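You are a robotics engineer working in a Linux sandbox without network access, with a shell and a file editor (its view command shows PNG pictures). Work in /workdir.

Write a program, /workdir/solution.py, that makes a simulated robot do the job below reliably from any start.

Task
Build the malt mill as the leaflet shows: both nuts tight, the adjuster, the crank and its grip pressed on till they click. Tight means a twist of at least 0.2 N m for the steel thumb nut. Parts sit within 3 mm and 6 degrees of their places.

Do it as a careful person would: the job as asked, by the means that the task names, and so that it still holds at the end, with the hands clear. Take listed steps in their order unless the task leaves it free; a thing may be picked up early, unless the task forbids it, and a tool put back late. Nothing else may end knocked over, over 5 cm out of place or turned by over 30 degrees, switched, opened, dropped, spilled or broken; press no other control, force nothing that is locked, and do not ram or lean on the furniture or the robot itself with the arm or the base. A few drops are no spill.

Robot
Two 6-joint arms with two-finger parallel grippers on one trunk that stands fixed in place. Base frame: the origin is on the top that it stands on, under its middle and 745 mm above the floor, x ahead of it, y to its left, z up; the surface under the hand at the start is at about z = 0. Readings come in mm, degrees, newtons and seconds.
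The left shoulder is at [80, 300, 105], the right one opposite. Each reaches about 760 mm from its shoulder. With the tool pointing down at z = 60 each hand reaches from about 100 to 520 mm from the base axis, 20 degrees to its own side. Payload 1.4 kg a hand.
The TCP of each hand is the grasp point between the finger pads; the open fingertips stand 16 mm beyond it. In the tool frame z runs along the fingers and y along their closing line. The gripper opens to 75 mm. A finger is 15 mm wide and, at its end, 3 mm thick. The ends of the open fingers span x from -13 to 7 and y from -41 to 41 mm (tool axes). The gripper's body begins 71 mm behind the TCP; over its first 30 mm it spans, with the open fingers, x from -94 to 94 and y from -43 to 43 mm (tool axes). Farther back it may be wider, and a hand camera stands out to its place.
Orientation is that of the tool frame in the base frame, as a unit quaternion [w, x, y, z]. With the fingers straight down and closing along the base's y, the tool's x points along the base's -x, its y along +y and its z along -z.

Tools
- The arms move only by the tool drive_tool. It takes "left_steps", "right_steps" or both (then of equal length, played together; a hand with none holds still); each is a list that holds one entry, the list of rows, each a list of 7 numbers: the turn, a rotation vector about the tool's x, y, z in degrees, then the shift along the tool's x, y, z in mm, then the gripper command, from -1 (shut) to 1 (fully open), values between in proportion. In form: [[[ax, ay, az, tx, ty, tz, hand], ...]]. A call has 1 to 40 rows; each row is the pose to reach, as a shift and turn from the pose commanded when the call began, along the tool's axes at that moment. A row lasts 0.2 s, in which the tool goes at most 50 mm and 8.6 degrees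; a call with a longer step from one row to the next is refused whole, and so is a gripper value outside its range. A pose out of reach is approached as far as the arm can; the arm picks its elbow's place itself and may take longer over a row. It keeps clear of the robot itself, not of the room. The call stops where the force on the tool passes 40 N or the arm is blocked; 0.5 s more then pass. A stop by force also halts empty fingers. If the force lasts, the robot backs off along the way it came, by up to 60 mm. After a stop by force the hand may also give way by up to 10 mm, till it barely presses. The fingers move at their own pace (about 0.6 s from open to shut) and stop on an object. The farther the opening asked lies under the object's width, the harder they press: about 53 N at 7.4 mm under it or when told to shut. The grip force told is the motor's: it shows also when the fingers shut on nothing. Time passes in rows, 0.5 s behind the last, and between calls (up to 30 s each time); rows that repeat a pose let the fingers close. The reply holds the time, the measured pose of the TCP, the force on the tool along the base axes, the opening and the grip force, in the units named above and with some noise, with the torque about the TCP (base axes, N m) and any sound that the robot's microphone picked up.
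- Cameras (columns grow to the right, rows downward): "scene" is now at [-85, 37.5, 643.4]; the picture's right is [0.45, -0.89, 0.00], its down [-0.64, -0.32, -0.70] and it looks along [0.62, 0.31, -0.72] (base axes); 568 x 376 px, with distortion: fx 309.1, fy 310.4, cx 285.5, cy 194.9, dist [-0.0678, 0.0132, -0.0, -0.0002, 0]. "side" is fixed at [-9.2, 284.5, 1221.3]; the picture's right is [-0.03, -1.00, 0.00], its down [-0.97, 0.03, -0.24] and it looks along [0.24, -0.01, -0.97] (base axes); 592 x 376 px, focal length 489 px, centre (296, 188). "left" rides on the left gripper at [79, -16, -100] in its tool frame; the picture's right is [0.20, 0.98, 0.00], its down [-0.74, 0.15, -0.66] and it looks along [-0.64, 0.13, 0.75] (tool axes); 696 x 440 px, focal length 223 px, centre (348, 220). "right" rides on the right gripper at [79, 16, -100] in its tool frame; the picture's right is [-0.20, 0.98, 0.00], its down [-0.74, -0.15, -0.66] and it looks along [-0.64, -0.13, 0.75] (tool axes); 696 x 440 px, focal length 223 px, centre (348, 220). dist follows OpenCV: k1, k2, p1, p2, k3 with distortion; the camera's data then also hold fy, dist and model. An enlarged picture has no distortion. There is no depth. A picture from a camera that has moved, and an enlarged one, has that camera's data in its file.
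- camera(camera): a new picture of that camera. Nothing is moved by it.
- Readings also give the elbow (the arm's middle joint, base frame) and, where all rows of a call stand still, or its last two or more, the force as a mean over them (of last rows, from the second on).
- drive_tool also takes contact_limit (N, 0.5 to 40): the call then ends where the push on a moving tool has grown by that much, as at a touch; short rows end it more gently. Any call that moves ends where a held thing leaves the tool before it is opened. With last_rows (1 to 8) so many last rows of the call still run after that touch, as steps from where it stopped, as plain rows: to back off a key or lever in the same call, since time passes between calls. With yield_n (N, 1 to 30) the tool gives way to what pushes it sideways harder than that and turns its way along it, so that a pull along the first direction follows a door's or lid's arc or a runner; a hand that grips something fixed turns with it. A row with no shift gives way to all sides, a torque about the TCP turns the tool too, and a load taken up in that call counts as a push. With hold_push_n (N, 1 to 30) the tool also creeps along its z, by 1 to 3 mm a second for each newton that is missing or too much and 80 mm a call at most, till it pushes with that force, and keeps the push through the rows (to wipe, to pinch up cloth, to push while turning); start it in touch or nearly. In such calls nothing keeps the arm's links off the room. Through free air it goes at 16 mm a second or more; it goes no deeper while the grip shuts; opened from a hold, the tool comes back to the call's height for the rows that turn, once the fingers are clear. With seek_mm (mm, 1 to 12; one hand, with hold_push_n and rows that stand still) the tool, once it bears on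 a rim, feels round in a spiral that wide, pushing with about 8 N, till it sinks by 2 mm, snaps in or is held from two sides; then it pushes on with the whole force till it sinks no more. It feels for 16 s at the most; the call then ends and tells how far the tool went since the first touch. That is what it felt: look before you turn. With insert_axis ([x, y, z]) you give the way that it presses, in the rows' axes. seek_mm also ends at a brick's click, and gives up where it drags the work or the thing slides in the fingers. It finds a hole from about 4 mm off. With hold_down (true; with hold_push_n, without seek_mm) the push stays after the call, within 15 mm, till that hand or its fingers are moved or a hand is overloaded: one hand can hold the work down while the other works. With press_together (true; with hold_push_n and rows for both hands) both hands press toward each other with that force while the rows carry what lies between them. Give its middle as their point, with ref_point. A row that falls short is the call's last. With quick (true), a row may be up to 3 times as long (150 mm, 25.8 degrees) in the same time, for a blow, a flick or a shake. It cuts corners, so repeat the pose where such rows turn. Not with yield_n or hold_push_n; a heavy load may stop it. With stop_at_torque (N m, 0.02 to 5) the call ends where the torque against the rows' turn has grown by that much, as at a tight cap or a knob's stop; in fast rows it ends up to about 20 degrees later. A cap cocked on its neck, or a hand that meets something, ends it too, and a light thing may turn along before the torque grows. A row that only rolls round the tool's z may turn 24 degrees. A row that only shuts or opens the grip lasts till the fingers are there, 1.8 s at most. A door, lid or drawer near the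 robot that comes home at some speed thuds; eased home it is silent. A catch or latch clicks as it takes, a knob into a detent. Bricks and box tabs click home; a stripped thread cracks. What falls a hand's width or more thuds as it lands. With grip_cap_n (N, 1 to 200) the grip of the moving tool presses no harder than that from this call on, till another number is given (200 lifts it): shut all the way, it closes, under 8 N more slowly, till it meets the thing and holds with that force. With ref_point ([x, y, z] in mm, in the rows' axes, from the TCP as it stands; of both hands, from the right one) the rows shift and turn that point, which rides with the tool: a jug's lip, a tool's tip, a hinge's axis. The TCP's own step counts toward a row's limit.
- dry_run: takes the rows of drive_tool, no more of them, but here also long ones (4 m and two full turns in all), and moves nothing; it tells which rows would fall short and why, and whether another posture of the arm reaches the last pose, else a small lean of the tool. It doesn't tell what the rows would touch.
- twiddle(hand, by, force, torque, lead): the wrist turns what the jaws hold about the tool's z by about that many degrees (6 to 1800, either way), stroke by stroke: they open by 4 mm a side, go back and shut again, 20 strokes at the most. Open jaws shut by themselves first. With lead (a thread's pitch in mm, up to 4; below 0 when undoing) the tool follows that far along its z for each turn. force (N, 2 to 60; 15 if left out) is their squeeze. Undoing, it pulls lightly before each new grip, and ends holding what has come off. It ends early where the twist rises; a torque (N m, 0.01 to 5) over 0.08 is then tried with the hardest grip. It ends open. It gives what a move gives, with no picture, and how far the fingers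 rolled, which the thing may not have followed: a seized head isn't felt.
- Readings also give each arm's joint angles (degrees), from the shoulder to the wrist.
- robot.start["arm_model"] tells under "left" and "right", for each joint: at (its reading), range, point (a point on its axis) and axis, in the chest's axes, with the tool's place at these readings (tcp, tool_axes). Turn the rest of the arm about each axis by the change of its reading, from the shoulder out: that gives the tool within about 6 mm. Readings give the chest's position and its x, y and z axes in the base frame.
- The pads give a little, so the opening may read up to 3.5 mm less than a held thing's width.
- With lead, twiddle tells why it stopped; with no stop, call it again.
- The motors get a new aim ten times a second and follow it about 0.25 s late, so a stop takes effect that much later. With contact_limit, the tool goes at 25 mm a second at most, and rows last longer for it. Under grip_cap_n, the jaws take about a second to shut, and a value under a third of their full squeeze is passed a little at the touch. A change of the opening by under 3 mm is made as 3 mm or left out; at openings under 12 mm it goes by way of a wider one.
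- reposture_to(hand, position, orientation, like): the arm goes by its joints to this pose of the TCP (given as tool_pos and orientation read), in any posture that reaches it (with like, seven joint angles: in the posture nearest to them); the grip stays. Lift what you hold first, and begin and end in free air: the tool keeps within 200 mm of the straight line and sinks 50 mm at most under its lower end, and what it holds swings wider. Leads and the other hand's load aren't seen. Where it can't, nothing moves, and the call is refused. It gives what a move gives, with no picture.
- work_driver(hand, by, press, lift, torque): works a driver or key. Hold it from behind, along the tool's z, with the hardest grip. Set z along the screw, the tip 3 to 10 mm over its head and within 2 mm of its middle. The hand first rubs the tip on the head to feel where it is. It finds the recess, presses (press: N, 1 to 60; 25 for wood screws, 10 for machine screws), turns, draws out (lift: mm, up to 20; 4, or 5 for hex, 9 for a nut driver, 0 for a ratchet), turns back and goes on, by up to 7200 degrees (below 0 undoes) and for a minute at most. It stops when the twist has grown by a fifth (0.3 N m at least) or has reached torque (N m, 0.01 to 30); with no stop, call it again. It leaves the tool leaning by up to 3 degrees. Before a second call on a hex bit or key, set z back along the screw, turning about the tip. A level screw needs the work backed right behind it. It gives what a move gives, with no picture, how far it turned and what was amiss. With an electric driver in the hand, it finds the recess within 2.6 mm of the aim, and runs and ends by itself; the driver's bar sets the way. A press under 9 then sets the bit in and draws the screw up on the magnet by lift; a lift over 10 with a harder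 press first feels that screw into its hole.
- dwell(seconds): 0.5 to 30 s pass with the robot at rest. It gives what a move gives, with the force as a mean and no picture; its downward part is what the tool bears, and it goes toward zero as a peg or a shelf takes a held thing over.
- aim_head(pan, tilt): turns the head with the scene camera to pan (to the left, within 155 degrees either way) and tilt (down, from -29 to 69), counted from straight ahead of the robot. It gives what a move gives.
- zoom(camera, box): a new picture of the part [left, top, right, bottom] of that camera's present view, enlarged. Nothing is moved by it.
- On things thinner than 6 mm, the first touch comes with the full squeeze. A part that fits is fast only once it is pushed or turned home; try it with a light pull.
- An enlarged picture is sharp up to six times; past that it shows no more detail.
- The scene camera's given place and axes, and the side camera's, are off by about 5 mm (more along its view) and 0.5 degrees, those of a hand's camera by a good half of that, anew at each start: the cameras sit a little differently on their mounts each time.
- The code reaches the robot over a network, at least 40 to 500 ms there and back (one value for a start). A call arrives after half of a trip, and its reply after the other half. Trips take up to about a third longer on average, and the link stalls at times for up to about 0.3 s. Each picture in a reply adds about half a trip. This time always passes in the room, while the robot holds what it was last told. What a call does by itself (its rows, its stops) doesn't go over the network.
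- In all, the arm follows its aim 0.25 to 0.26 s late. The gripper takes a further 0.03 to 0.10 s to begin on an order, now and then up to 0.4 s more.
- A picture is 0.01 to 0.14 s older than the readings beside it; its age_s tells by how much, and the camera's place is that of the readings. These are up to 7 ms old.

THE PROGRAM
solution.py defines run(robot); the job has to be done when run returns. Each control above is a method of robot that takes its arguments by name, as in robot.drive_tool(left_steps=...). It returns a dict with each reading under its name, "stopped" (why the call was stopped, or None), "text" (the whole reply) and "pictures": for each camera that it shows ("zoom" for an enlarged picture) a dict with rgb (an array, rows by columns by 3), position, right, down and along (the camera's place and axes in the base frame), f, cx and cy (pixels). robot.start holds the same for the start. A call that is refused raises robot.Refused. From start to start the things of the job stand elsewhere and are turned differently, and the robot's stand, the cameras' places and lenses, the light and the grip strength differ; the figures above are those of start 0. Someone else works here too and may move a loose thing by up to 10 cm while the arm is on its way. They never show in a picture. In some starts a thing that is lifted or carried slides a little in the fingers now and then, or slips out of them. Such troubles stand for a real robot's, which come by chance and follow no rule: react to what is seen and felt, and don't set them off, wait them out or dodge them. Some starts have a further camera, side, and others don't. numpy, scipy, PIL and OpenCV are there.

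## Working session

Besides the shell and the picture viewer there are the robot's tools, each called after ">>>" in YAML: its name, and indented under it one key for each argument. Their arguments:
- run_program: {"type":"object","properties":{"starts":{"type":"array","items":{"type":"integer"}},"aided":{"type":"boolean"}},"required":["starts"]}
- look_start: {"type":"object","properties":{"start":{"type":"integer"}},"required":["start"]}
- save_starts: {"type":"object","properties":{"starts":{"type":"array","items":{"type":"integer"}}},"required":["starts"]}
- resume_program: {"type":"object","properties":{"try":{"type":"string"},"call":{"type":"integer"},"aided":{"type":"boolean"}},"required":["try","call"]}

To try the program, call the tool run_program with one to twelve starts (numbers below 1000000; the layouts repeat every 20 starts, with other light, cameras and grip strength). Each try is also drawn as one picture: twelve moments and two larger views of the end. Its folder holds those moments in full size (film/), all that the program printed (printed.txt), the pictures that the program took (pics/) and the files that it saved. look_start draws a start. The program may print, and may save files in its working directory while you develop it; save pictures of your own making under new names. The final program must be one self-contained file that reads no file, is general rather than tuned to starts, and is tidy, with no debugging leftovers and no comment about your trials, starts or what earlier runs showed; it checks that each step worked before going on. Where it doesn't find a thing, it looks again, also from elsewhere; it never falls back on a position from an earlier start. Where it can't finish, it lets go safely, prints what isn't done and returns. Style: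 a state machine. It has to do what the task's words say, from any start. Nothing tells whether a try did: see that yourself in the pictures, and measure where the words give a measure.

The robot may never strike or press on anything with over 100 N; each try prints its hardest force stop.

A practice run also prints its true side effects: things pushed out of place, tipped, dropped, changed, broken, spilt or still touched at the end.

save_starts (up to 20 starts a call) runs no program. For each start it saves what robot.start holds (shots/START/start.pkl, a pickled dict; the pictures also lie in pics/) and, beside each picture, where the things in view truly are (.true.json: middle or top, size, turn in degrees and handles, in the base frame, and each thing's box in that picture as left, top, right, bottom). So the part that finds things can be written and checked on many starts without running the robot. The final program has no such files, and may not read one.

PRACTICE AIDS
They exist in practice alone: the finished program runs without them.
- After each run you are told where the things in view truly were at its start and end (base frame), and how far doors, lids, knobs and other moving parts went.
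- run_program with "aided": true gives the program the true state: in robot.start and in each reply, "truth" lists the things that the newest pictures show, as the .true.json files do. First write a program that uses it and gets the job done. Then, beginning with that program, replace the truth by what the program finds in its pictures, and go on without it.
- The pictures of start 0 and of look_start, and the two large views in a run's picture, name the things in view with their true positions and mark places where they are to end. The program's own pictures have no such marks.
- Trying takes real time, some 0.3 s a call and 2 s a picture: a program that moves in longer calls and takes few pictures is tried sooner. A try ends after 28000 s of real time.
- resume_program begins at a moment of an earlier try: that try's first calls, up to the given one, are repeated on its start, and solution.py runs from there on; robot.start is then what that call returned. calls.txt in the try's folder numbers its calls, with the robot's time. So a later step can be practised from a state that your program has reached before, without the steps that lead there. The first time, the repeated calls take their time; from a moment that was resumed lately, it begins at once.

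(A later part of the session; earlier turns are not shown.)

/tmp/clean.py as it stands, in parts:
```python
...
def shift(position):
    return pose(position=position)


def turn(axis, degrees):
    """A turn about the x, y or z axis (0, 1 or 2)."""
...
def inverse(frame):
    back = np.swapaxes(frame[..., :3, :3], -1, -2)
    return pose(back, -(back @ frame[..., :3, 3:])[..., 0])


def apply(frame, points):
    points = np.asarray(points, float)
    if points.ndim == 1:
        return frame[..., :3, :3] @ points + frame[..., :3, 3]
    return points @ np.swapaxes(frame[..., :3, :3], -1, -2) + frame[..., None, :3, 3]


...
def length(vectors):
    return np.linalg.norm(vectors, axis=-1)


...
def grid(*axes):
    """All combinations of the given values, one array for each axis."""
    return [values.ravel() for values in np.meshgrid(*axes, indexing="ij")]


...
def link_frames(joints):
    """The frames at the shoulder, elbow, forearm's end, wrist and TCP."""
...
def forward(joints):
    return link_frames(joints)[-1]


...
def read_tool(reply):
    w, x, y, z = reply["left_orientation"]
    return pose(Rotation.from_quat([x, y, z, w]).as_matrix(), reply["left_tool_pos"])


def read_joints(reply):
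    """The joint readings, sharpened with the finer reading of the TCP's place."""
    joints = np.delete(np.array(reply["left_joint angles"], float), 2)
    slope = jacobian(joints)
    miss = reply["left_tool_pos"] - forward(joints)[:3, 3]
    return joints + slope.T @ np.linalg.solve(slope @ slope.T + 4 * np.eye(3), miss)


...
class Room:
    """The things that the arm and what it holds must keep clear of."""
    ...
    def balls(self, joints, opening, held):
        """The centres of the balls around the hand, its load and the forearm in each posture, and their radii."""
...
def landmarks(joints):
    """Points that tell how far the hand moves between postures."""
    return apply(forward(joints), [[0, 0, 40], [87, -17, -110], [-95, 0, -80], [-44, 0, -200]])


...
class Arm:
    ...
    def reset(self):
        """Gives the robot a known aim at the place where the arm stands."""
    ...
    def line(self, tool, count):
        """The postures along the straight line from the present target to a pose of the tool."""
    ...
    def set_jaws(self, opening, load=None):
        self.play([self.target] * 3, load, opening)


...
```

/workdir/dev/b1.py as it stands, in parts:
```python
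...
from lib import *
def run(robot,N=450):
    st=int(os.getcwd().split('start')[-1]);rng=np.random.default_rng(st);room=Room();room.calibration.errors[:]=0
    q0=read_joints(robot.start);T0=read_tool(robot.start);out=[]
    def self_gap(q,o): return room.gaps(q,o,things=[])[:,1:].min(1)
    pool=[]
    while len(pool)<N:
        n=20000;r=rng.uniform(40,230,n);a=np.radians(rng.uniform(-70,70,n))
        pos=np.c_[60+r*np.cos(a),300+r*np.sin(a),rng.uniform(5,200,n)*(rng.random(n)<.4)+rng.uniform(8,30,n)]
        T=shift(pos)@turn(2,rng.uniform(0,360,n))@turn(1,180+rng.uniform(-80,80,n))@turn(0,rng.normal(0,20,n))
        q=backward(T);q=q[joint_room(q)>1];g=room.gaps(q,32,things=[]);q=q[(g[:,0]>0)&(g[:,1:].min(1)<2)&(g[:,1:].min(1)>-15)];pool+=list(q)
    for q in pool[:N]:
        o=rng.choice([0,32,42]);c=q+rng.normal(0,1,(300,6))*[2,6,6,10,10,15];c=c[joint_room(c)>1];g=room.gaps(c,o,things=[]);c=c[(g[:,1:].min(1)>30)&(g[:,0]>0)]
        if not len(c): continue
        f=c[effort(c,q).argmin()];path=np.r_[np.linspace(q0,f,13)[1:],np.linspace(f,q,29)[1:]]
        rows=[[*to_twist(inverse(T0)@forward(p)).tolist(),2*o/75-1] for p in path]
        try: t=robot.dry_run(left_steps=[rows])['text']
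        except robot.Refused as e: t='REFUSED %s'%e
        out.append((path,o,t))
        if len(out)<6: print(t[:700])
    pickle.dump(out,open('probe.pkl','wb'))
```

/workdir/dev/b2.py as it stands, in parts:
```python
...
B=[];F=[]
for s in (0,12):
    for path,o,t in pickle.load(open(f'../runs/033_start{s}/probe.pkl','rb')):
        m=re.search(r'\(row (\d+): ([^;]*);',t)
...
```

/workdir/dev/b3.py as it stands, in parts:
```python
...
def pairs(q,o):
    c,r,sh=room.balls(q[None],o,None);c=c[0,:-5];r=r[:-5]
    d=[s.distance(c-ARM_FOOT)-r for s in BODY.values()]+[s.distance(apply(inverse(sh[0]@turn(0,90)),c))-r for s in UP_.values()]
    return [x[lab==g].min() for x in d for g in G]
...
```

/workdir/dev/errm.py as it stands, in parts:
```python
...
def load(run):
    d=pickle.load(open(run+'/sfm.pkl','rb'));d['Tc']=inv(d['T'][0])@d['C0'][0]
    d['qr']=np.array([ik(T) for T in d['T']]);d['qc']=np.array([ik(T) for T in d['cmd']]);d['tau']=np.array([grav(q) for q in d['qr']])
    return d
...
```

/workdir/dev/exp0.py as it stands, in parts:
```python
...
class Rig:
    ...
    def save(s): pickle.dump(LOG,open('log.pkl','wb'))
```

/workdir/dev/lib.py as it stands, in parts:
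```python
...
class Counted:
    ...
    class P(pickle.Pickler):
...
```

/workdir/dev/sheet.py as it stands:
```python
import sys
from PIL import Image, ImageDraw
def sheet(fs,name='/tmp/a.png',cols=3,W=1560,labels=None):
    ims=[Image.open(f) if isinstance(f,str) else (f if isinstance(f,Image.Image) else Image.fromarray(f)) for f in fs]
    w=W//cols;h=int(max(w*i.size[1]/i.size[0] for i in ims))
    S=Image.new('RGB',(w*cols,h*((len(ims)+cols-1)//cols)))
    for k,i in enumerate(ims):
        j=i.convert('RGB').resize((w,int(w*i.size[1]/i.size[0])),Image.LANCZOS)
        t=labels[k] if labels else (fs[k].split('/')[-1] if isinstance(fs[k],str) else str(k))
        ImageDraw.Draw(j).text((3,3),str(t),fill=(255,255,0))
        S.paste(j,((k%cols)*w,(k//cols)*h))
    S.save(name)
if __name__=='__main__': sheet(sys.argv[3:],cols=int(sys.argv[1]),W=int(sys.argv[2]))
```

```bash
cd /workdir/dev; cat > b4.py <<'E'
from lib import *
B,F=pickle.load(open('/tmp/bf.pkl','rb'))
QB=np.array([b[0] for b in B]);OB=np.array([b[1] for b in B]);QF=np.array([f[0] for f in F]+[b[3] for b in B]);OF=np.array([f[1] for f in F]+[b[1] for b in B])
print(np.quantile(QB,[0,.1,.5,.9,1],axis=0))
def seg(p,a,b):
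    t=np.clip(np.sum((p-a)*(b-a),-1)/np.sum((b-a)**2,-1),0,1);return length(p-a-t[...,None]*(b-a))
def prep(Q):
    sh,el,kn,wr,tool=link_frames(Q);return inverse(sh)@tool,shift(-ARM_FOOT)@tool
PB,PF=prep(QB),prep(QF)
def model(x,P,O,K,all=False):
    S=x[:4*K].reshape(K,4);b=x[4*K:]
    pu=apply(P[0],S[:,:3]);pc=apply(P[1],S[:,:3])
    d=np.stack([seg(pu,np.array([b[0],0,b[1]]),np.array([b[2],0,264.]))-30,seg(pc,np.array([0,0,-200.]),np.array([0,0,b[3]]))-b[4],
       seg(pu,np.array([0,-b[5],0]),np.array([0,b[5]+1e-3,0]))-b[6]],-1)-S[None,:,3:]
    return d if all else d.reshape(len(d),-1).min(1)
rng=np.random.default_rng(0)
for K in (3,5,7):
    best=None
    for k in range(14):
        S=np.array([[-44,0,-90,60],[-20,0,-30,35],[85,-17,-110,20],[0,0,0,15],[-44,0,-140,45],[-44,30,-70,40],[-44,-30,-70,40]])[:K]+rng.normal(0,10,(K,4))
        x0=np.r_[S.ravel(),0,0,0,-20,45,15,35]
        f=lambda x:np.r_[model(x,PB,OB,K)+4,np.minimum(model(x,PF,OF,K)+2,0),.02*(x-x0)]
        r=least_squares(f,x0,loss='soft_l1',f_scale=2,max_nfev=40)
        if best is None or r.cost<best.cost: best=r
    x=best.x;print(K,best.cost,np.quantile(model(x,PB,OB,K),[0,.02,.1,.5,.9,.98,1]),np.quantile(model(x,PF,OF,K),[0,.02,.1]));print(x[:4*K].reshape(K,4),x[4*K:])
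    d=model(x,PB,OB,K,True).reshape(len(QB),-1).argmin(1);print(np.bincount(d,minlength=3*K).reshape(K,3).T)
E
time python b4.py
```

```text
[[-105.09  -53.59  118.6    14.12   22.53 -112.67]
 [ -60.64  -45.2   132.51   51.75   56.48  -79.59]
 [   1.4   -21.39  142.28   66.21   89.66   -7.53]
 [  59.93    7.01  155.12   81.42  116.5    70.56]
 [ 101.83   25.09  166.94   86.49  151.84  114.83]]
3 5151.609967232859 [-25.65 -14.64  -8.66  -2.78   5.75  18.69  31.68] [-19.53 -10.77  -4.51]
[[ -37.65   -0.67 -103.49   33.89]
 [ -32.54   -1.37  -51.11   24.46]
 [  44.23  -13.26 -131.47    7.24]] [ 69.72   8.7   49.19 -20.    45.01  -0.    55.81]
[[344  88 147]
 [  0   0   0]
 [ 14   0  19]]
5 4440.901262183249 [-21.01 -12.31  -8.25  -2.97   4.93  16.57  29.2 ] [-16.65  -7.58  -4.36]
[[ -39.78   -1.15 -109.72   26.85]
 [ -19.05   24.79  -82.52    2.13]
 [  38.42  -11.99 -133.85    4.87]
 [   6.16  -50.48  -29.74   -7.89]
 [ -11.98   16.1  -179.77   -8.35]] [ 76.44   7.24  63.31 -19.    75.25  -1.43  59.45]
[[261  86 161  12  15]
 [  0   0   1  17   0]
 [ 12   0  17  30   0]]
7 3850.8624168722754 [-20.6  -10.04  -7.12  -3.58   5.45  19.27  33.3 ] [-17.65  -6.92  -3.42]
[[ -50.19   -0.15  -87.73   47.45]
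 [  -6.73  -31.52  -43.45    7.31]
 [  56.54  -14.43 -123.49   17.29]
 [ -31.04    4.09  -11.68   36.71]
 [ -14.41   38.22  -99.78   11.76]
 [  -8.85   39.78  -68.88    8.92]
 [ -16.22  -30.12  -88.2    21.1 ]] [ 45.07   3.2   26.23 -20.    48.5    3.4   45.18]
[[ 80  33 166  33  75  69 108]
 [  0   0   0   1   0   0   0]
 [  8   0  22   0  12   0   5]]
real	1m10.835s
user	2m15.732s
sys	0m0.104s
```

```bash
cd /workdir/dev; cat > b5.py <<'E'
from lib import *
B,F=pickle.load(open('/tmp/bf.pkl','rb'))
QB=np.array([b[0] for b in B]);OB=np.array([b[1] for b in B]);QF=np.array([f[0] for f in F]+[b[3] for b in B]);OF=np.array([f[1] for f in F]+[b[1] for b in B])
def seg(p,a,b):
    a,b=np.array(a,float),np.array(b,float)
    t=np.clip(np.sum((p-a)*(b-a),-1)/(1e-9+np.sum((b-a)**2,-1)),0,1);return length(p-a-t[...,None]*(b-a))
P=np.stack(grid(np.arange(-100,101,12.),np.arange(-48,49,12.),np.arange(-200,21,12.)),1)
prims={'upper':lambda u,c:seg(u,(0,0,0),(0,0,264)),'shoulder':lambda u,c:length(u),'axis':lambda u,c:length(c[...,:2]),'shaxis':lambda u,c:seg(u,(0,-30,0),(0,30,0)),
 'foot':lambda u,c:length(c+[0,0,105]),'col':lambda u,c:seg(c,(0,0,-105),(0,0,-40))}
def feats(Q):
    sh,el,kn,wr,tool=link_frames(Q);u=apply(inverse(sh)@tool,P).astype('f4');c=apply(shift(-ARM_FOOT)@tool,P).astype('f4')
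    return np.concatenate([f(u,c).astype('f4') for f in prims.values()],1)
XB,XF=feats(QB),feats(QF);th=np.quantile(XF,.004,axis=0);cov=XB<th+0;left=np.ones(len(QB),bool)
for k in range(14):
    n=cov[left].sum(0);i=n.argmax();print(list(prims)[i//len(P)],P[i%len(P)],'%.1f'%th[i],n[i]);left&=~cov[:,i]
print(left.sum())
E
time python b5.py
```

```text
upper [ -4. -48. -56.] 63.6 49
upper [ -4.  48. -44.] 60.6 37
upper [-40.  36. -68.] 76.8 29
upper [-76. -36. -56.] 77.7 23
shoulder [ -4. -36. -32.] 67.1 23
upper [ -4.  48. -68.] 60.7 22
shoulder [  92.  -24. -116.] 54.0 22
upper [-4. 36. -8.] 62.3 16
upper [ 92. -36. -80.] 26.6 15
shoulder [  80.  -12. -104.] 59.4 15
upper [  92.  -12. -104.] 41.3 14
upper [-40. -36. -68.] 76.2 12
col [-16.  48. -56.] 82.0 12
upper [-64.  36. -56.] 78.5 11
312
real	0m2.040s
user	0m1.823s
sys	0m0.387s
```

```bash
cd /workdir/dev; cat > b6.py <<'E'
from b3 import *
XB=np.array([pairs(q,o) for q,o,_,_ in B]);XF=np.array([pairs(q,o) for q,o in F]+[pairs(q,o) for _,o,_,q in B])
use=np.array([n[1] not in('cam','stalk') for n in names])
for X,t in((XB,'B'),(XF,'F')):
    m=np.where(use,X,999);k=m.argmin(1);print(t)
    for i,n in enumerate(names):
        if (k==i).sum()>2: print('  ',n[0],n[1],(k==i).sum(),np.quantile(m[k==i,i],[0,.05,.25,.5,.75,.95,1]))
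OB=np.array([b[1] for b in B]);m=np.where(use,XB,999).min(1)
for o in (0,32,42): print(o,np.quantile(m[OB==o],[0,.05,.25,.5,.75,.95,1]))
E
python b6.py
```

```text
B
   plate finger 4 [ 19.64  20.98  26.32  55.68  87.37  98.31 101.04]
   plate tip 84 [-2.59  1.7  18.13 30.66 39.03 61.83 77.27]
   col tip 27 [-3.67  9.48 15.82 21.9  24.85 47.15 51.72]
   sh finger 162 [-6.44  6.3  17.8  24.55 29.26 69.87 86.46]
   sh motor 21 [-4.08 -4.06 32.4  47.39 69.96 84.14 94.03]
   sh plate 267 [-10.16   1.24  14.95  23.56  32.34  85.55 101.69]
   sh tip 44 [-2.69  5.68 15.79 20.25 24.46 32.86 38.04]
F
   plate finger 5 [25.77 32.19 57.85 82.65 84.34 87.99 88.9 ]
   plate tip 106 [-1.65  4.91 22.32 36.26 48.45 68.55 85.62]
   col tip 31 [ 2.01 11.72 18.49 26.78 34.04 55.29 62.51]
   sh finger 192 [-5.65 13.58 24.23 30.72 47.85 79.14 91.91]
   sh motor 26 [ 1.88  2.16 36.49 54.44 77.92 89.   99.16]
   sh plate 346 [ -9.83   4.43  21.06  30.55  54.75  91.84 108.16]
   sh tip 61 [ 4.12 13.1  21.73 26.72 33.7  45.53 71.25]
0 [ -4.14   6.29  19.85  28.71  41.89  85.84 101.69]
32 [-10.16   0.03  15.13  23.58  31.06  70.2  101.04]
42 [-9.96  4.91 15.34 21.59 28.82 76.89 95.3 ]
```

```bash
cd /workdir/dev; cat > b7.py <<'E'
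from lib import *
room=Room();room.calibration.errors[:]=0
B,F=pickle.load(open('/tmp/bf.pkl','rb'))
nf=len(FINGER_BALLS)
lab=np.array((['tip' if z>-12 else 'finger' for z in FINGER_BALLS[:,2]])*2+['plate']*30+['cyl','cyl','box','motor','cam']+['stalk']*6+['wrist']*3)
G=sorted(set(lab));gi=np.array([G.index(l) for l in lab])
def prep(L):
    U=[];C=[]
    for q,o in L:
        c,r,sh=room.balls(q[None],o,None);c=c[0,:-5];U.append(apply(inverse(sh[0]),c));C.append(c-ARM_FOOT)
    return np.array(U,'f4'),np.array(C,'f4'),r[:-5]
PB=prep([(b[0],b[1]) for b in B]);PF=prep(F+[(b[3],b[1]) for b in B])
def rbox(p,c,h,r): d=np.abs(p-np.array(c,'f4'))-np.array(h,'f4');return length(np.maximum(d,0))+np.minimum(d.max(-1),0)-r
def model(x,P,all=False):
    U,C,r=P;m=x[:len(G)];b=x[len(G):]
    rad=np.stack([length(C[...,:2]),C[...,2]],-1)
    d=np.stack([rbox(U,(b[0],0,264),(0,b[1],264-b[2]),b[3]),rbox(U,(0,0,0),(0,b[4],0),b[5]),rbox(rad,(0,-205),(b[6],b[7]+100),b[8]),rbox(C,(0,0,-105),(b[9],b[10],0),b[11])],-1)-(r+m[gi])[None,:,None]
    return d if all else d.reshape(len(d),-1).min(1)
x0=np.r_[np.zeros(len(G)),0,20,20,30,15,45,20,60,25,36,100,10]
f=lambda x:np.r_[model(x,PB)+4,np.minimum(model(x,PF)+2,0),.05*(x-x0)]
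r=least_squares(f,x0,loss='soft_l1',f_scale=2,max_nfev=25,diff_step=None,x_scale=1,jac=lambda x:np.stack([(f(x+e)-f(x-e))/1 for e in .5*np.eye(len(x))],1))
x=r.x;print(r.cost,dict(zip(map(str,G),x.round(1).tolist())),x[len(G):]);print(np.quantile(model(x,PB),[0,.02,.1,.5,.9,.98,1]),np.quantile(model(x,PF),[0,.02,.1]))
d=model(x,PB,True);k=d.reshape(len(d),-1).argmin(1);v=d.reshape(len(d),-1).min(1)
for j,n in enumerate(['link','sh','col','plate']):
    for g in G:
        s=(k%4==j)&(lab[k//4]==g)
        if s.sum()>2: print(n,g,s.sum(),np.quantile(v[s],[0,.1,.5,.9,1]))
E
time python b7.py
```

```text
6098.672554483588 {'box': -0.0, 'cam': -6.0, 'cyl': -0.1, 'finger': 17.5, 'motor': -13.7, 'plate': 11.6, 'stalk': 8.4, 'tip': -8.1, 'wrist': -0.0} [11.33 11.62 20.52 25.21 -4.08 48.52 19.53 67.53 25.1  46.62 94.97 20.73]
[-26.34 -16.03  -9.91  -2.56   6.59  18.21  28.88] [-21.61 -11.93  -5.54]
link cam 86 [-12.21  -9.03  -1.87   3.69  22.8 ]
link stalk 4 [-10.66  -9.94  -7.6   -2.29  -0.29]
sh cam 43 [-8.37 -7.58 -4.44 -0.87  1.38]
sh cyl 4 [-6.77 -6.61 -4.45  2.57  4.81]
sh finger 223 [-23.08 -10.98  -2.77   5.02  21.29]
sh plate 161 [-20.8  -11.27  -1.48   7.64  21.51]
sh stalk 25 [-12.24  -6.51  -2.06   6.36  23.23]
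col cam 3 [-3.79 -2.36  3.36  3.6   3.66]
plate cam 4 [-12.11  -8.14   9.69  19.86  20.54]
plate finger 47 [-26.34  -9.84  -2.02  11.24  19.27]
plate tip 9 [-9.64 -8.22 -0.14 25.51 28.88]
real	0m43.532s
user	0m42.993s
sys	0m2.227s
```

```bash
cd /workdir/dev; python - <<'E'
s=open('b1.py').read()
s=s.replace("q0=read_joints(robot.start);T0=read_tool(robot.start);out=[]","arm=Arm(robot,room);arm.reset();q0=arm.aim;T0=forward(q0);out=[]")
s=s.replace("def run(robot,N=450)","def run(robot,N=700)").replace("if len(out)<6: print(t[:700])","pass")
s=s.replace("(g[:,1:].min(1)<2)&(g[:,1:].min(1)>-15)","(g[:,1:].min(1)<5)&(g[:,1:].min(1)>-20)")
open('b1.py','w').write(s)
E
sed -i 's/033_start/034_start/; s/for s in (0,12)/for s in (1,2)/' b2.py
```

```text
(no output)
```

>>> run_program:
  starts: [1,2]

```text
start 1: the program ran to its end; ended at 309 s after 700 calls; force stops 0; side effects: none; picture: runs/034_start1/film.png
truly, at the start (base frame, mm): bronze bush middle [210.0, 488.0, 20.0], turned -38.0 degrees; bronze bush middle [226.0, 380.0, 20.0], turned -32.0 degrees; bronze bush middle [373.0, 532.0, 20.0], turned -87.0 degrees; bronze bush middle [275.0, 613.0, 20.0], turned -130.0 degrees; long drive roller middle [467.0, 652.0, 28.0], turned -101.0 degrees; short idler roller middle [473.0, 461.0, 28.0], turned 67.0 degrees; white thrust ring middle [230.0, 720.0, 5.0], turned 90.0 degrees; black spacer tube middle [470.0, 150.0, 59.0], turned -90.0 degrees; white thrust ring middle [182.0, 756.0, 5.0], turned -113.0 degrees; black spacer tube middle [470.0, 80.0, 59.0], turned -90.0 degrees; red end plate middle [460.0, 320.0, 27.0], turned -90.0 degrees; steel thumb nut middle [311.0, 175.0, 20.0], turned 19.0 degrees; steel thumb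 nut middle [292.0, 22.0, 20.0], turned 43.0 degrees; yellow gap adjuster middle [285.0, 76.0, 20.0], turned -177.0 degrees; green crank middle [385.0, 117.0, 23.0], turned 62.0 degrees; wooden crank grip middle [429.0, -88.0, 11.0], turned 33.0 degrees
truly, at the end (base frame, mm): bronze bush middle [210.0, 488.0, 20.0], turned -38.0 degrees; bronze bush middle [226.0, 380.0, 20.0], turned -32.0 degrees; bronze bush middle [373.0, 532.0, 20.0], turned -87.0 degrees; bronze bush middle [275.0, 613.0, 20.0], turned -130.0 degrees; long drive roller middle [467.0, 652.0, 28.0], turned -101.0 degrees; short idler roller middle [473.0, 461.0, 28.0], turned 67.0 degrees; white thrust ring middle [230.0, 720.0, 5.0], turned 90.0 degrees; black spacer tube middle [470.0, 150.0, 59.0], turned -90.0 degrees; white thrust ring middle [182.0, 756.0, 5.0], turned -113.0 degrees; black spacer tube middle [470.0, 80.0, 59.0], turned -90.0 degrees; red end plate middle [460.0, 320.0, 27.0], turned -90.0 degrees; steel thumb nut middle [311.0, 175.0, 20.0], turned 19.0 degrees; steel thumb nut middle [292.0, 22.0, 20.0], turned 43.0 degrees; yellow gap adjuster middle [285.0, 76.0, 20.0], turned -177.0 degrees; green crank middle [385.0, 117.0, 23.0], turned 62.0 degrees; wooden crank grip middle [429.0, -88.0, 11.0], turned 33.0 degrees

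start 2: the program ran to its end; ended at 213 s after 698 calls; force stops 0; side effects: none; picture: runs/034_start2/film.png
truly, at the start (base frame, mm): bronze bush middle [215.0, 726.0, 8.0], turned -75.0 degrees; bronze bush middle [302.0, 451.0, 20.0], turned -155.0 degrees; bronze bush middle [391.0, 505.0, 20.0], turned -126.0 degrees; bronze bush middle [298.0, 498.0, 20.0], turned 162.0 degrees; long drive roller middle [467.0, 640.0, 28.0], turned 93.0 degrees; short idler roller middle [444.0, 699.0, 66.0], turned -112.0 degrees; white thrust ring middle [229.0, 456.0, 17.0], turned -12.0 degrees; black spacer tube middle [470.0, 150.0, 59.0], turned -90.0 degrees; black spacer tube middle [470.0, 80.0, 59.0], turned -90.0 degrees; red end plate middle [460.0, 320.0, 27.0], turned -90.0 degrees; steel thumb nut middle [297.0, 129.0, 20.0], turned -64.0 degrees; steel thumb nut middle [334.0, 185.0, 20.0], turned -38.0 degrees; yellow gap adjuster middle [299.0, 43.0, 20.0], turned 152.0 degrees; green crank middle [399.0, 80.0, 23.0], turned -69.0 degrees; wooden crank grip middle [154.0, 11.0, 11.0], turned 167.0 degrees; sugar drops carton middle [365.0, -270.0, 11.0], turned -86.0 degrees
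truly, at the end (base frame, mm): bronze bush middle [215.0, 726.0, 8.0], turned -75.0 degrees; bronze bush middle [302.0, 451.0, 20.0], turned -155.0 degrees; bronze bush middle [391.0, 505.0, 20.0], turned -126.0 degrees; bronze bush middle [298.0, 498.0, 20.0], turned 162.0 degrees; long drive roller middle [467.0, 640.0, 28.0], turned 93.0 degrees; short idler roller middle [444.0, 699.0, 66.0], turned -112.0 degrees; white thrust ring middle [229.0, 456.0, 17.0], turned -12.0 degrees; black spacer tube middle [470.0, 150.0, 59.0], turned -90.0 degrees; black spacer tube middle [470.0, 80.0, 59.0], turned -90.0 degrees; red end plate middle [460.0, 320.0, 27.0], turned -90.0 degrees; steel thumb nut middle [297.0, 129.0, 20.0], turned -64.0 degrees; steel thumb nut middle [334.0, 185.0, 20.0], turned -38.0 degrees; yellow gap adjuster middle [299.0, 43.0, 20.0], turned 152.0 degrees; green crank middle [399.0, 80.0, 23.0], turned -69.0 degrees; wooden crank grip middle [154.0, 11.0, 11.0], turned 167.0 degrees; sugar drops carton middle [365.0, -270.0, 11.0], turned -86.0 degrees
```

```bash
cd /workdir/dev; python b2.py; python b6.py; python b7.py
```

```text
903 229
('col', 'cam') 12 [-8.96 -7.53  2.49 12.12 22.89] at [-82.83 -54.84 -44.03]
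('col', 'finger') 46 [-2.4   9.76 22.07 31.39 35.46] at [-97.89 -83.36 -40.68]
('upper', 'box') 1 [-7.1 -7.1 -7.1 -7.1 -7.1] at [-19.16 -19.16 -19.16]
('upper', 'cam') 359 [-19.04 -10.65   0.89  25.32  41.45] at [-84.14  42.71 139.17]
('upper', 'cyl') 3 [-6.67 -6.39 -5.25 -0.94  0.14] at [-32.37   4.64  10.88]
('upper', 'finger') 175 [-9.73 11.17 24.91 30.9  39.52] at [-44.89 -22.15  22.85]
('upper', 'motor') 9 [-5.38 -3.65  1.01 17.08 23.09] at [-38.33 -17.15  -5.05]
('upper', 'plate') 274 [-12.57   2.12  21.15  30.13  35.13] at [-60.11 -24.29  30.77]
('upper', 'stalk') 24 [-14.47 -12.65  -1.18  17.79  32.98] at [-30.45  -8.15  30.92]
free
('col', 'cam') 4 [-1.17 -0.11  2.79  3.3   3.34] at [-82.71 -71.78 -53.17]
('col', 'finger') 4 [-6.77 -5.21  0.27  3.56  4.19] at [-100.1   -94.59  -74.67]
('upper', 'cam') 182 [-19.97 -10.8   -1.15   3.38   5.22] at [-57.41  42.48 135.62]
('upper', 'cyl') 2 [-4.99 -4.76 -3.87 -2.97 -2.75] at [-15.48 -12.53  -9.57]
('upper', 'finger') 1 [-3.41 -3.41 -3.41 -3.41 -3.41] at [-17.7 -17.7 -17.7]
('upper', 'motor') 3 [-1.41 -1.07  0.29  0.37  0.39] at [-32.54 -29.94 -24.09]
('upper', 'plate') 23 [-5.32 -1.93  2.74  4.54  4.96] at [-43.24 -31.4   -8.03]
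('upper', 'stalk') 10 [-9.44 -7.09 -2.77  1.06  4.62] at [-30.58   4.08  24.78]
B
   plate finger 7 [28.3  28.55 30.54 38.13 42.61 71.55 82.11]
   plate tip 116 [-0.39  9.06 20.27 30.98 43.14 76.9  82.95]
   col tip 35 [-2.4   4.2  14.52 21.94 32.2  51.62 77.85]
   sh cyl 3 [-6.67 -6.53 -5.96 -5.25 -2.55 -0.4   0.14]
   sh finger 216 [-8.17  9.46 19.63 25.86 30.16 53.03 80.14]
   sh motor 29 [-5.38 -2.91 12.38 44.68 63.42 77.58 81.38]
   sh plate 436 [-12.57  -1.53  14.61  23.99  31.29  83.03 104.46]
   sh tip 57 [-9.73  3.   14.92 23.07 30.89 46.47 51.84]
F
   plate finger 12 [33.39 35.14 43.92 53.65 75.7  82.39 88.99]
   plate tip 166 [-1.57 11.03 25.89 38.39 56.74 81.31 90.26]
   col tip 46 [-6.77  5.78 20.44 27.8  37.07 55.14 85.21]
   sh cyl 4 [-4.99 -4.65 -3.31 -0.45  2.07  2.61  2.75]
   sh finger 264 [-3.41 14.64 26.17 32.5  50.32 71.29 84.61]
   sh motor 38 [ -1.41   0.38  18.18  47.83  71.66  86.5  104.12]
   sh plate 513 [ -5.87   2.76  17.91  29.65  49.6   86.59 116.69]
   sh tip 86 [ 0.42  9.91 20.64 26.79 41.04 67.77 84.5 ]
0 [-11.48  -1.52  18.13  27.07  36.95  80.72 104.46]
32 [-11.08   1.07  16.41  25.08  32.97  76.24  98.59]
42 [-12.57   4.18  15.54  23.41  30.16  72.09  95.01]
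8435.622793034832 {'box': -19.8, 'cam': -10.2, 'cyl': -11.7, 'finger': 10.7, 'motor': -23.9, 'plate': 6.3, 'stalk': 2.3, 'tip': -15.8, 'wrist': -0.0} [ 45.62  46.21  12.56  -6.23 -13.59  58.36  18.88  60.    23.88  47.22 144.48  21.84]
[-24.58 -16.08 -10.07  -2.59   6.85  14.63  20.34] [-19.61 -12.67  -5.4 ]
link cam 92 [-5.54 -5.1  -2.76  4.2  15.07]
link finger 21 [-14.74  -7.78  -1.87  13.76  15.62]
link plate 16 [-11.84  -7.87  -1.32   5.12   9.94]
link stalk 35 [-7.86 -6.33 -2.49  0.27 11.45]
sh cam 73 [-10.78  -6.92  -3.72   1.    17.32]
sh finger 262 [-24.58 -10.74  -2.63   5.22  18.77]
sh motor 4 [-5.55 -5.36 -4.37 -0.64  0.72]
sh plate 285 [-21.03 -11.3   -2.36   7.35  18.52]
sh stalk 30 [-12.57  -8.27  -2.72   3.39   6.84]
plate cam 5 [-11.37 -10.12  -3.86   9.01  16.15]
plate finger 75 [-14.02 -10.55  -0.94  12.03  20.34]
```

```bash
cd /workdir/dev; cat > b5.py <<'E'
from lib import *
B,F=pickle.load(open('/tmp/bf.pkl','rb'))
QB=np.array([b[0] for b in B]);OB=np.array([b[1] for b in B]);QF=np.array([f[0] for f in F]+[b[3] for b in B]);OF=np.array([f[1] for f in F]+[b[1] for b in B])
print('row step',np.quantile([length(landmarks(b[0])-landmarks(b[2])).max() for b in B],[.1,.5,.9]))
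from PIL import Image,ImageDraw
feat={'j2':lambda Q:Q[:,1],'j3':lambda Q:Q[:,2],'j4':lambda Q:Q[:,3],'j5':lambda Q:Q[:,4],'j6':lambda Q:Q[:,5]}
# the hand's landmarks in the shoulder frame at the boundary
im=Image.new('RGB',(1500,1000),'white');d=ImageDraw.Draw(im)
for col,p in enumerate([(0,0,0),(-44,0,-60),(87,-17,-110)]):
    for row,(i,j) in enumerate([(0,2),(0,1)]):
        for Q,c in((QF,'lightgreen'),(QB,'red')):
            sh,el,kn,wr,tool=link_frames(Q);P=apply(turn(2,Q[:,0])@shift(-ARM_FOOT)@tool,p)
            for x in P: u,v=col*500+100+1.4*x[i],row*500+280-1.4*x[j];d.ellipse([u-1.5,v-1.5,u+1.5,v+1.5],fill=c)
        u,v=col*500+100,row*500+280;d.line([u-9,v,u+9,v],fill='blue');d.line([u,v-9,u,v+9],fill='blue')
im.save('/tmp/a.png')
E
python b5.py
```

```text
row step [1.65 2.3  3.33]
```

View /tmp/a.png

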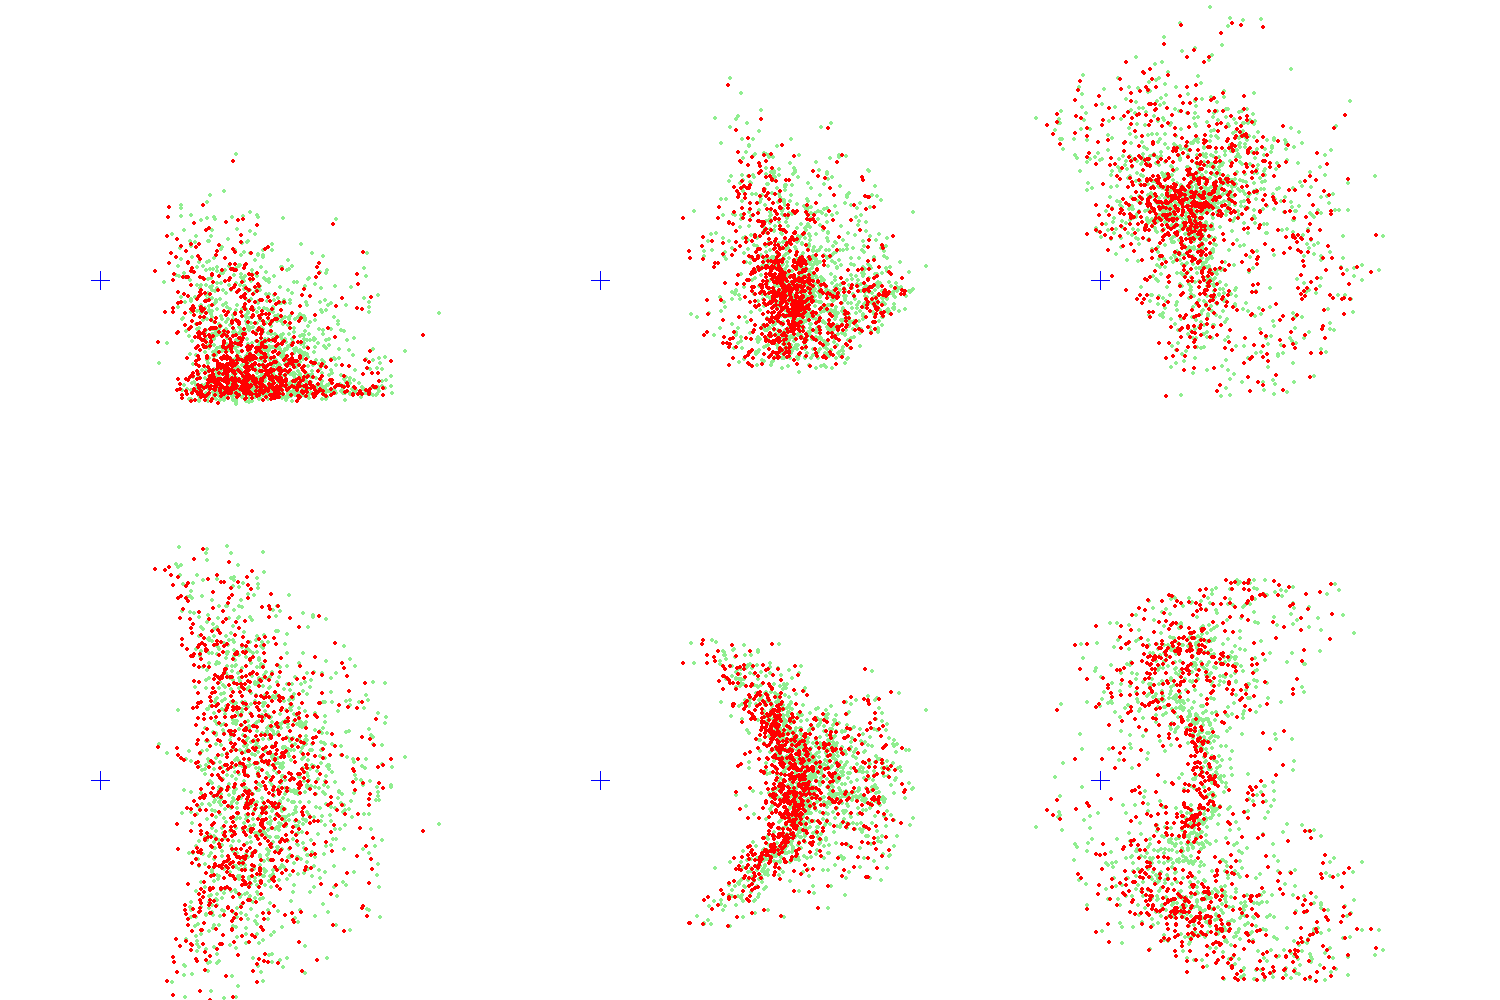

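```bash
cd /workdir/dev; sed -i 's/c,r,sh=room.balls(q\[None\],o,None)/c,r,sh=room.balls(q[None],75,None)/' b2.py b3.py b7.py; python b2.py; python b7.py
```

```text
903 229
('col', 'cam') 12 [-8.96 -7.53  2.49 12.12 22.89] at [-82.83 -54.84 -44.03]
('col', 'finger') 66 [-4.41  3.12 12.62 21.73 26.03] at [-102.95  -82.18  -37.33]
('upper', 'box') 1 [-7.1 -7.1 -7.1 -7.1 -7.1] at [-19.16 -19.16 -19.16]
('upper', 'cam') 288 [-19.04 -11.92  -1.43  10.29  30.02] at [-84.14  39.17 127.31]
('upper', 'cyl') 3 [-6.67 -6.39 -5.25 -0.94  0.14] at [-32.37   4.64  10.88]
('upper', 'finger') 460 [-11.16  -3.67   9.68  17.4   26.87] at [-67.13 -24.12  24.51]
('upper', 'motor') 7 [-5.38 -4.08 -1.23 13.66 15.57] at [-38.33 -17.15  -5.05]
('upper', 'plate') 43 [-12.57  -9.02   3.01  18.09  22.66] at [-60.11 -35.86  12.26]
('upper', 'stalk') 23 [-14.47 -12.95  -2.36  10.38  32.98] at [-30.45  -5.91  30.92]
free
('col', 'cam') 4 [-1.17 -0.11  2.79  3.3   3.34] at [-82.71 -71.78 -53.17]
('col', 'finger') 3 [-5.16 -4.5  -1.85  4.44  6.01] at [-99.35 -96.53 -85.16]
('upper', 'cam') 183 [-19.97 -10.8   -1.13   3.4    6.87] at [-57.41  42.53 135.62]
('upper', 'cyl') 2 [-4.99 -4.76 -3.87 -2.97 -2.75] at [-15.48 -12.53  -9.57]
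('upper', 'finger') 9 [-9.22 -6.92 -2.9   2.71  3.89] at [-47.95 -35.07  -3.84]
('upper', 'motor') 3 [-1.41 -1.07  0.29  0.37  0.39] at [-32.54 -29.94 -24.09]
('upper', 'plate') 16 [-5.32 -2.92  1.43  4.35  4.96] at [-43.24 -32.74 -18.11]
('upper', 'stalk') 9 [-9.44 -7.35 -2.99  1.46  4.62] at [-30.58   5.27  24.78]
4380.191629978378 {'box': -4.1, 'cam': 1.0, 'cyl': 0.7, 'finger': 10.5, 'motor': -9.8, 'plate': 5.3, 'stalk': 9.7, 'tip': -2.2, 'wrist': -0.0} [ 17.18  18.25  20.     9.73  -1.69  42.21  16.87  60.    21.87 -34.59  54.86  82.01]
[-22.26 -11.75  -8.25  -3.41   1.97   6.54  17.01] [-16.48  -6.37  -2.8 ]
link cam 103 [-13.05  -8.17  -3.36   4.6   13.99]
link stalk 3 [-5.05 -4.8  -3.79 -2.71 -2.44]
sh cam 87 [-8.99 -6.85 -3.24  1.04  5.71]
sh finger 453 [-12.34  -7.77  -3.81  -0.2    6.18]
sh motor 3 [-4.79 -4.66 -4.15 -3.26 -3.04]
sh plate 18 [-8.02 -7.26 -2.61 -0.5   4.58]
sh stalk 28 [-11.14  -9.48  -3.67   2.51   3.72]
col cam 5 [-10.72 -10.17  -2.93  -0.86  -0.77]
col finger 3 [-6.12 -5.46 -2.82 -2.05 -1.86]
plate cam 22 [-18.27 -10.13  -3.65   1.29   7.28]
plate finger 127 [-19.38 -10.77  -1.56   3.45   9.45]
plate stalk 3 [-17.23 -15.43  -8.25   4.02   7.08]
plate tip 44 [-22.26 -10.38  -1.85  10.42  17.01]
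```

```bash
cd /workdir/dev; python - <<'E'
s=open('b1.py').read()
s=s.replace("arm.reset();","arm.reset();o=[0,32][st%2];arm.set_jaws(o);arm.set_jaws(o);print(arm.width);").replace("o=rng.choice([0,32,42]);","")
open('b1.py','w').write(s)
E
cp /tmp/bf.pkl /tmp/bf75.pkl; sed -i 's/034_start/035_start/; s/for s in (1,2)/for s in (3,4)/' b2.py
```

```text
(no output)
```

>>> run_program:
  starts: [3,4]

```text
start 3: the program ran to its end; ended at 98 s after 703 calls; force stops 0; side effects: none; picture: runs/035_start3/film.png
truly, at the start (base frame, mm): bronze bush middle [241.0, 516.0, 20.0], turned -69.0 degrees; bronze bush middle [332.0, 481.0, 20.0], turned -114.0 degrees; bronze bush middle [391.0, 474.0, 20.0], turned 29.0 degrees; bronze bush middle [390.0, 685.0, 20.0], turned 36.0 degrees; long drive roller middle [393.0, 425.0, 32.0], turned 141.0 degrees; short idler roller middle [478.0, 673.0, 28.0], turned 100.0 degrees; white thrust ring middle [343.0, 763.0, 5.0], turned -33.0 degrees; black spacer tube middle [470.0, 150.0, 59.0], turned -90.0 degrees; white thrust ring middle [213.0, 461.0, 17.0], turned 104.0 degrees; black spacer tube middle [470.0, 80.0, 59.0], turned -90.0 degrees; red end plate middle [460.0, 320.0, 27.0], turned -90.0 degrees; steel thumb nut middle [292.0, 182.0, 20.0], turned 106.0 degrees; steel thumb nut middle [294.0, 105.0, 20.0], turned 3.0 degrees; yellow gap adjuster middle [287.0, 50.0, 20.0], turned 76.0 degrees; green crank middle [380.0, 35.0, 46.0], turned -25.0 degrees; wooden crank grip middle [444.0, -36.0, 23.0], turned -120.0 degrees
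truly, at the end (base frame, mm): bronze bush middle [241.0, 516.0, 20.0], turned -69.0 degrees; bronze bush middle [332.0, 481.0, 20.0], turned -114.0 degrees; bronze bush middle [391.0, 474.0, 20.0], turned 29.0 degrees; bronze bush middle [390.0, 685.0, 20.0], turned 36.0 degrees; long drive roller middle [393.0, 425.0, 32.0], turned 141.0 degrees; short idler roller middle [478.0, 673.0, 28.0], turned 100.0 degrees; white thrust ring middle [343.0, 763.0, 5.0], turned -33.0 degrees; black spacer tube middle [470.0, 150.0, 59.0], turned -90.0 degrees; white thrust ring middle [213.0, 461.0, 17.0], turned 104.0 degrees; black spacer tube middle [470.0, 80.0, 59.0], turned -90.0 degrees; red end plate middle [460.0, 320.0, 27.0], turned -90.0 degrees; steel thumb nut middle [292.0, 182.0, 20.0], turned 106.0 degrees; steel thumb nut middle [294.0, 105.0, 20.0], turned 3.0 degrees; yellow gap adjuster middle [287.0, 50.0, 20.0], turned 76.0 degrees; green crank middle [380.0, 35.0, 46.0], turned -25.0 degrees; wooden crank grip middle [444.0, -36.0, 23.0], turned -120.0 degrees
31.6

start 4: the program ran to its end; ended at 112 s after 700 calls; force stops 0; side effects: none; picture: runs/035_start4/film.png
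truly, at the start (base frame, mm): bronze bush middle [201.0, 704.0, 8.0], turned -104.0 degrees; bronze bush middle [303.0, 452.0, 20.0], turned 117.0 degrees; bronze bush middle [287.0, 676.0, 20.0], turned 103.0 degrees; bronze bush middle [297.0, 633.0, 20.0], turned 64.0 degrees; long drive roller middle [477.0, 645.0, 28.0], turned 97.0 degrees; short idler roller middle [448.0, 699.0, 66.0], turned -28.0 degrees; white thrust ring middle [404.0, 479.0, 17.0], turned 121.0 degrees; black spacer tube middle [470.0, 150.0, 59.0], turned -90.0 degrees; white thrust ring middle [355.0, 460.0, 17.0], turned -68.0 degrees; black spacer tube middle [470.0, 80.0, 59.0], turned -90.0 degrees; red end plate middle [460.0, 320.0, 27.0], turned -90.0 degrees; steel thumb nut middle [292.0, 172.0, 20.0], turned -104.0 degrees; steel thumb nut middle [411.0, 112.0, 20.0], turned 103.0 degrees; yellow gap adjuster middle [330.0, 20.0, 20.0], turned -143.0 degrees; green crank middle [370.0, 80.0, 46.0], turned 90.0 degrees; wooden crank grip middle [208.0, 70.0, 24.0], turned 176.0 degrees
truly, at the end (base frame, mm): bronze bush middle [201.0, 704.0, 8.0], turned -104.0 degrees; bronze bush middle [303.0, 452.0, 20.0], turned 117.0 degrees; bronze bush middle [287.0, 676.0, 20.0], turned 103.0 degrees; bronze bush middle [297.0, 633.0, 20.0], turned 64.0 degrees; long drive roller middle [477.0, 645.0, 28.0], turned 97.0 degrees; short idler roller middle [448.0, 699.0, 66.0], turned -28.0 degrees; white thrust ring middle [404.0, 479.0, 17.0], turned 121.0 degrees; black spacer tube middle [470.0, 150.0, 59.0], turned -90.0 degrees; white thrust ring middle [355.0, 460.0, 17.0], turned -68.0 degrees; black spacer tube middle [470.0, 80.0, 59.0], turned -90.0 degrees;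 red end plate middle [460.0, 320.0, 27.0], turned -90.0 degrees; steel thumb nut middle [292.0, 172.0, 20.0], turned -104.0 degrees; steel thumb nut middle [411.0, 112.0, 20.0], turned 103.0 degrees; yellow gap adjuster middle [330.0, 20.0, 20.0], turned -143.0 degrees; green crank middle [370.0, 80.0, 46.0], turned 90.0 degrees; wooden crank grip middle [208.0, 70.0, 24.0], turned 176.0 degrees
0.0
```

```bash
cd /workdir/dev; python b2.py | head -12; sed -i 's/room.balls(q\[None\],75,None)/room.balls(q[None],o,None)/' b2.py;  python b2.py | head -12
```

```text
943 377
('col', 'cam') 18 [-8.55 -3.45  4.94 21.61 30.03] at [-82.75 -59.36 -48.24]
('col', 'finger') 82 [-32.69 -14.54   0.53  12.3   41.02] at [-105.37  -75.86  -35.24]
('upper', 'box') 2 [-15.6  -14.39  -9.54  -4.7   -3.48] at [-24.   -18.08 -12.16]
('upper', 'cam') 282 [-19.99 -11.43  -2.73   6.14  31.53] at [-70.1   45.25 126.15]
('upper', 'cyl') 4 [-10.5  -10.03  -8.78  -8.2   -8.01] at [-21.97 -11.8   -0.67]
('upper', 'finger') 479 [-30.27 -17.78  -7.12   5.73  30.59] at [-67.23 -20.97  31.37]
('upper', 'motor') 6 [-3.85 -3.65 -0.51  9.42 14.8 ] at [-21.28 -19.5  -14.74]
('upper', 'plate') 49 [-17.54 -13.14  -5.23   5.24  16.38] at [-54.22 -30.91  -1.03]
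('upper', 'stalk') 21 [-10.91  -8.03  -6.28  -2.02   5.29] at [-20.54  -0.67  30.62]
free
('col', 'cam') 3 [-2.91 -2.12  1.03  3.21  3.75] at [-77.   -61.51 -58.07]
943 377
('col', 'cam') 20 [-8.55 -2.83  6.27 26.45 30.03] at [-82.75 -59.36 -48.24]
('col', 'finger') 69 [-9.2   1.14 14.59 27.8  37.92] at [-102.08  -78.87  -36.79]
('upper', 'box') 2 [-15.6  -14.39  -9.54  -4.7   -3.48] at [-24.   -18.08 -12.16]
('upper', 'cam') 313 [-19.99 -11.27  -2.21   7.65  33.37] at [-70.1   48.13 138.68]
('upper', 'cyl') 4 [-10.5  -10.03  -8.78  -8.2   -8.01] at [-21.97 -11.8   -0.67]
('upper', 'finger') 148 [-11.81  -0.49  10.08  19.91  30.83] at [-33.92 -21.1   15.07]
('upper', 'motor') 7 [-3.85 -3.61 -0.11 13.2  14.8 ] at [-21.28 -18.47 -14.74]
('upper', 'plate') 354 [-17.54  -6.16   5.32  15.04  28.98] at [-55.85 -20.61  31.31]
('upper', 'stalk') 26 [-10.91  -8.    -5.47   3.85   5.29] at [-20.54   1.14  30.62]
free
('col', 'cam') 3 [-2.91 -2.12  1.03  3.21  3.75] at [-77.   -61.51 -58.07]
```

```bash
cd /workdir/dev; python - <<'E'
import pickle
B,F=pickle.load(open('/tmp/bf.pkl','rb'));B2,F2=pickle.load(open('/tmp/bf75.pkl','rb'))
B+=[(b[0],75,b[2],b[3]) for b in B2[::2]];F+=[(f[0],75) for f in F2[::2]]
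pickle.dump((B,F),open('/workdir/dev/body.pkl','wb'))
E
cat > b7.py <<'E'
from lib import *
room=Room();room.calibration.errors[:]=0
B,F=pickle.load(open('body.pkl','rb'))
nf=len(FINGER_BALLS)
lab=np.array((['tip' if z>-12 else 'finger' if z>-40 else 'root' for z in FINGER_BALLS[:,2]])*2+['plate']*30+['cyl','cyl','box','motor','cam']+['stalk']*6+['wrist']*3)
G=sorted(set(lab));gi=np.array([G.index(l) for l in lab])
def prep(L):
    U=[];C=[];J=[]
    for q,o in L:
        c,r,sh=room.balls(q[None],o,None);c=c[0,:-5];U.append(apply(inverse(sh[0]),c));C.append(c-ARM_FOOT);J.append(apply(turn(2,q[0]),c-ARM_FOOT))
    return np.array(U,'f4'),np.array(C,'f4'),np.array(J,'f4'),r[:-5].astype('f4')
PB=prep([(b[0],b[1]) for b in B]);PF=prep(F+[(b[3],b[1]) for b in B])
def rbox(p,c,h,r): d=np.abs(p-np.array(c,'f4'))-np.abs(np.array(h,'f4'));return length(np.maximum(d,0))+np.minimum(d.max(-1),0)-np.float32(r)
def model(x,P,all=False):
    U,C,J,r=P;m=x[:len(G)].astype('f4');b=x[len(G):]
    d=np.stack([rbox(U,(b[0],0,264),(0,b[1],264-b[2]),b[3]),rbox(J,(b[4],0,b[5]),(0,b[6],0),b[7]),rbox(C,(0,0,-205),(0,0,100+b[8]),b[9]),rbox(C,(0,0,-205),(b[10],b[11],100+b[12]),b[13])],-1)-(r+m[gi])[None,:,None]
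    return d if all else d.reshape(len(d),-1).min(1)
x0=np.r_[np.zeros(len(G)),0,20,20,25,20,0,15,40,40,50,36,100,5,5]
f=lambda x:np.r_[model(x,PB)+4,np.minimum(model(x,PF)+2,0),.1*(x-x0)]
r=least_squares(f,x0,loss='soft_l1',f_scale=2,max_nfev=25,x_scale=1,jac=lambda x:np.stack([(f(x+e)-f(x-e))/1 for e in .5*np.eye(len(x))],1))
x=r.x;print(r.cost,dict(zip(map(str,G),x.round(1).tolist())),x[len(G):]);print(np.quantile(model(x,PB),[0,.02,.1,.5,.9,.98,1]),np.quantile(model(x,PF),[0,.02,.1]))
d=model(x,PB,True);k=d.reshape(len(d),-1).argmin(1);v=d.reshape(len(d),-1).min(1)
for j,n in enumerate(['link','sh','col','plate']):
    for g in G:
        s=(k%4==j)&(lab[k//4]==g)
        if s.sum()>2: print(n,g,s.sum(),np.quantile(v[s],[0,.1,.5,.9,1]))
E
time python b7.py
```

```text
4865.452494390913 {'box': -3.7, 'cam': -1.5, 'cyl': 0.4, 'finger': 2.8, 'motor': -10.3, 'plate': 1.0, 'root': 7.4, 'stalk': 2.3, 'tip': 5.5, 'wrist': -0.0} [ 4.54 10.31 20.   26.37 13.78 -2.29  0.2  49.18 43.61 35.18 22.28 87.51 47.14 12.79]
[-17.26 -10.51  -7.8   -3.56   0.69   4.17   6.7 ] [-13.37  -5.68  -2.63]
link cam 168 [-13.88  -8.35  -2.63   4.42   6.28]
sh cam 168 [-10.94  -7.28  -3.56   0.49   4.89]
sh cyl 13 [-8.35 -6.04 -3.74 -3.42 -3.37]
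sh plate 254 [-13.15  -7.6   -3.69  -0.67   2.19]
sh root 385 [-11.15  -7.31  -3.56  -0.37   6.7 ]
sh stalk 9 [-6.74 -6.72 -6.32 -0.89  0.35]
sh tip 41 [-7.73 -6.04 -3.83 -2.02 -0.79]
plate cam 48 [-8.97 -7.74 -3.59 -0.35  2.1 ]
plate finger 12 [-3.84 -2.63  0.92  3.93  5.05]
plate plate 15 [-10.73  -6.21  -2.37   2.92   5.25]
plate root 121 [-13.48  -9.18  -4.21   1.31   5.97]
plate tip 153 [-17.26  -8.35  -3.16   1.71   5.63]
real	1m54.012s
user	1m55.595s
sys	0m0.148s
```

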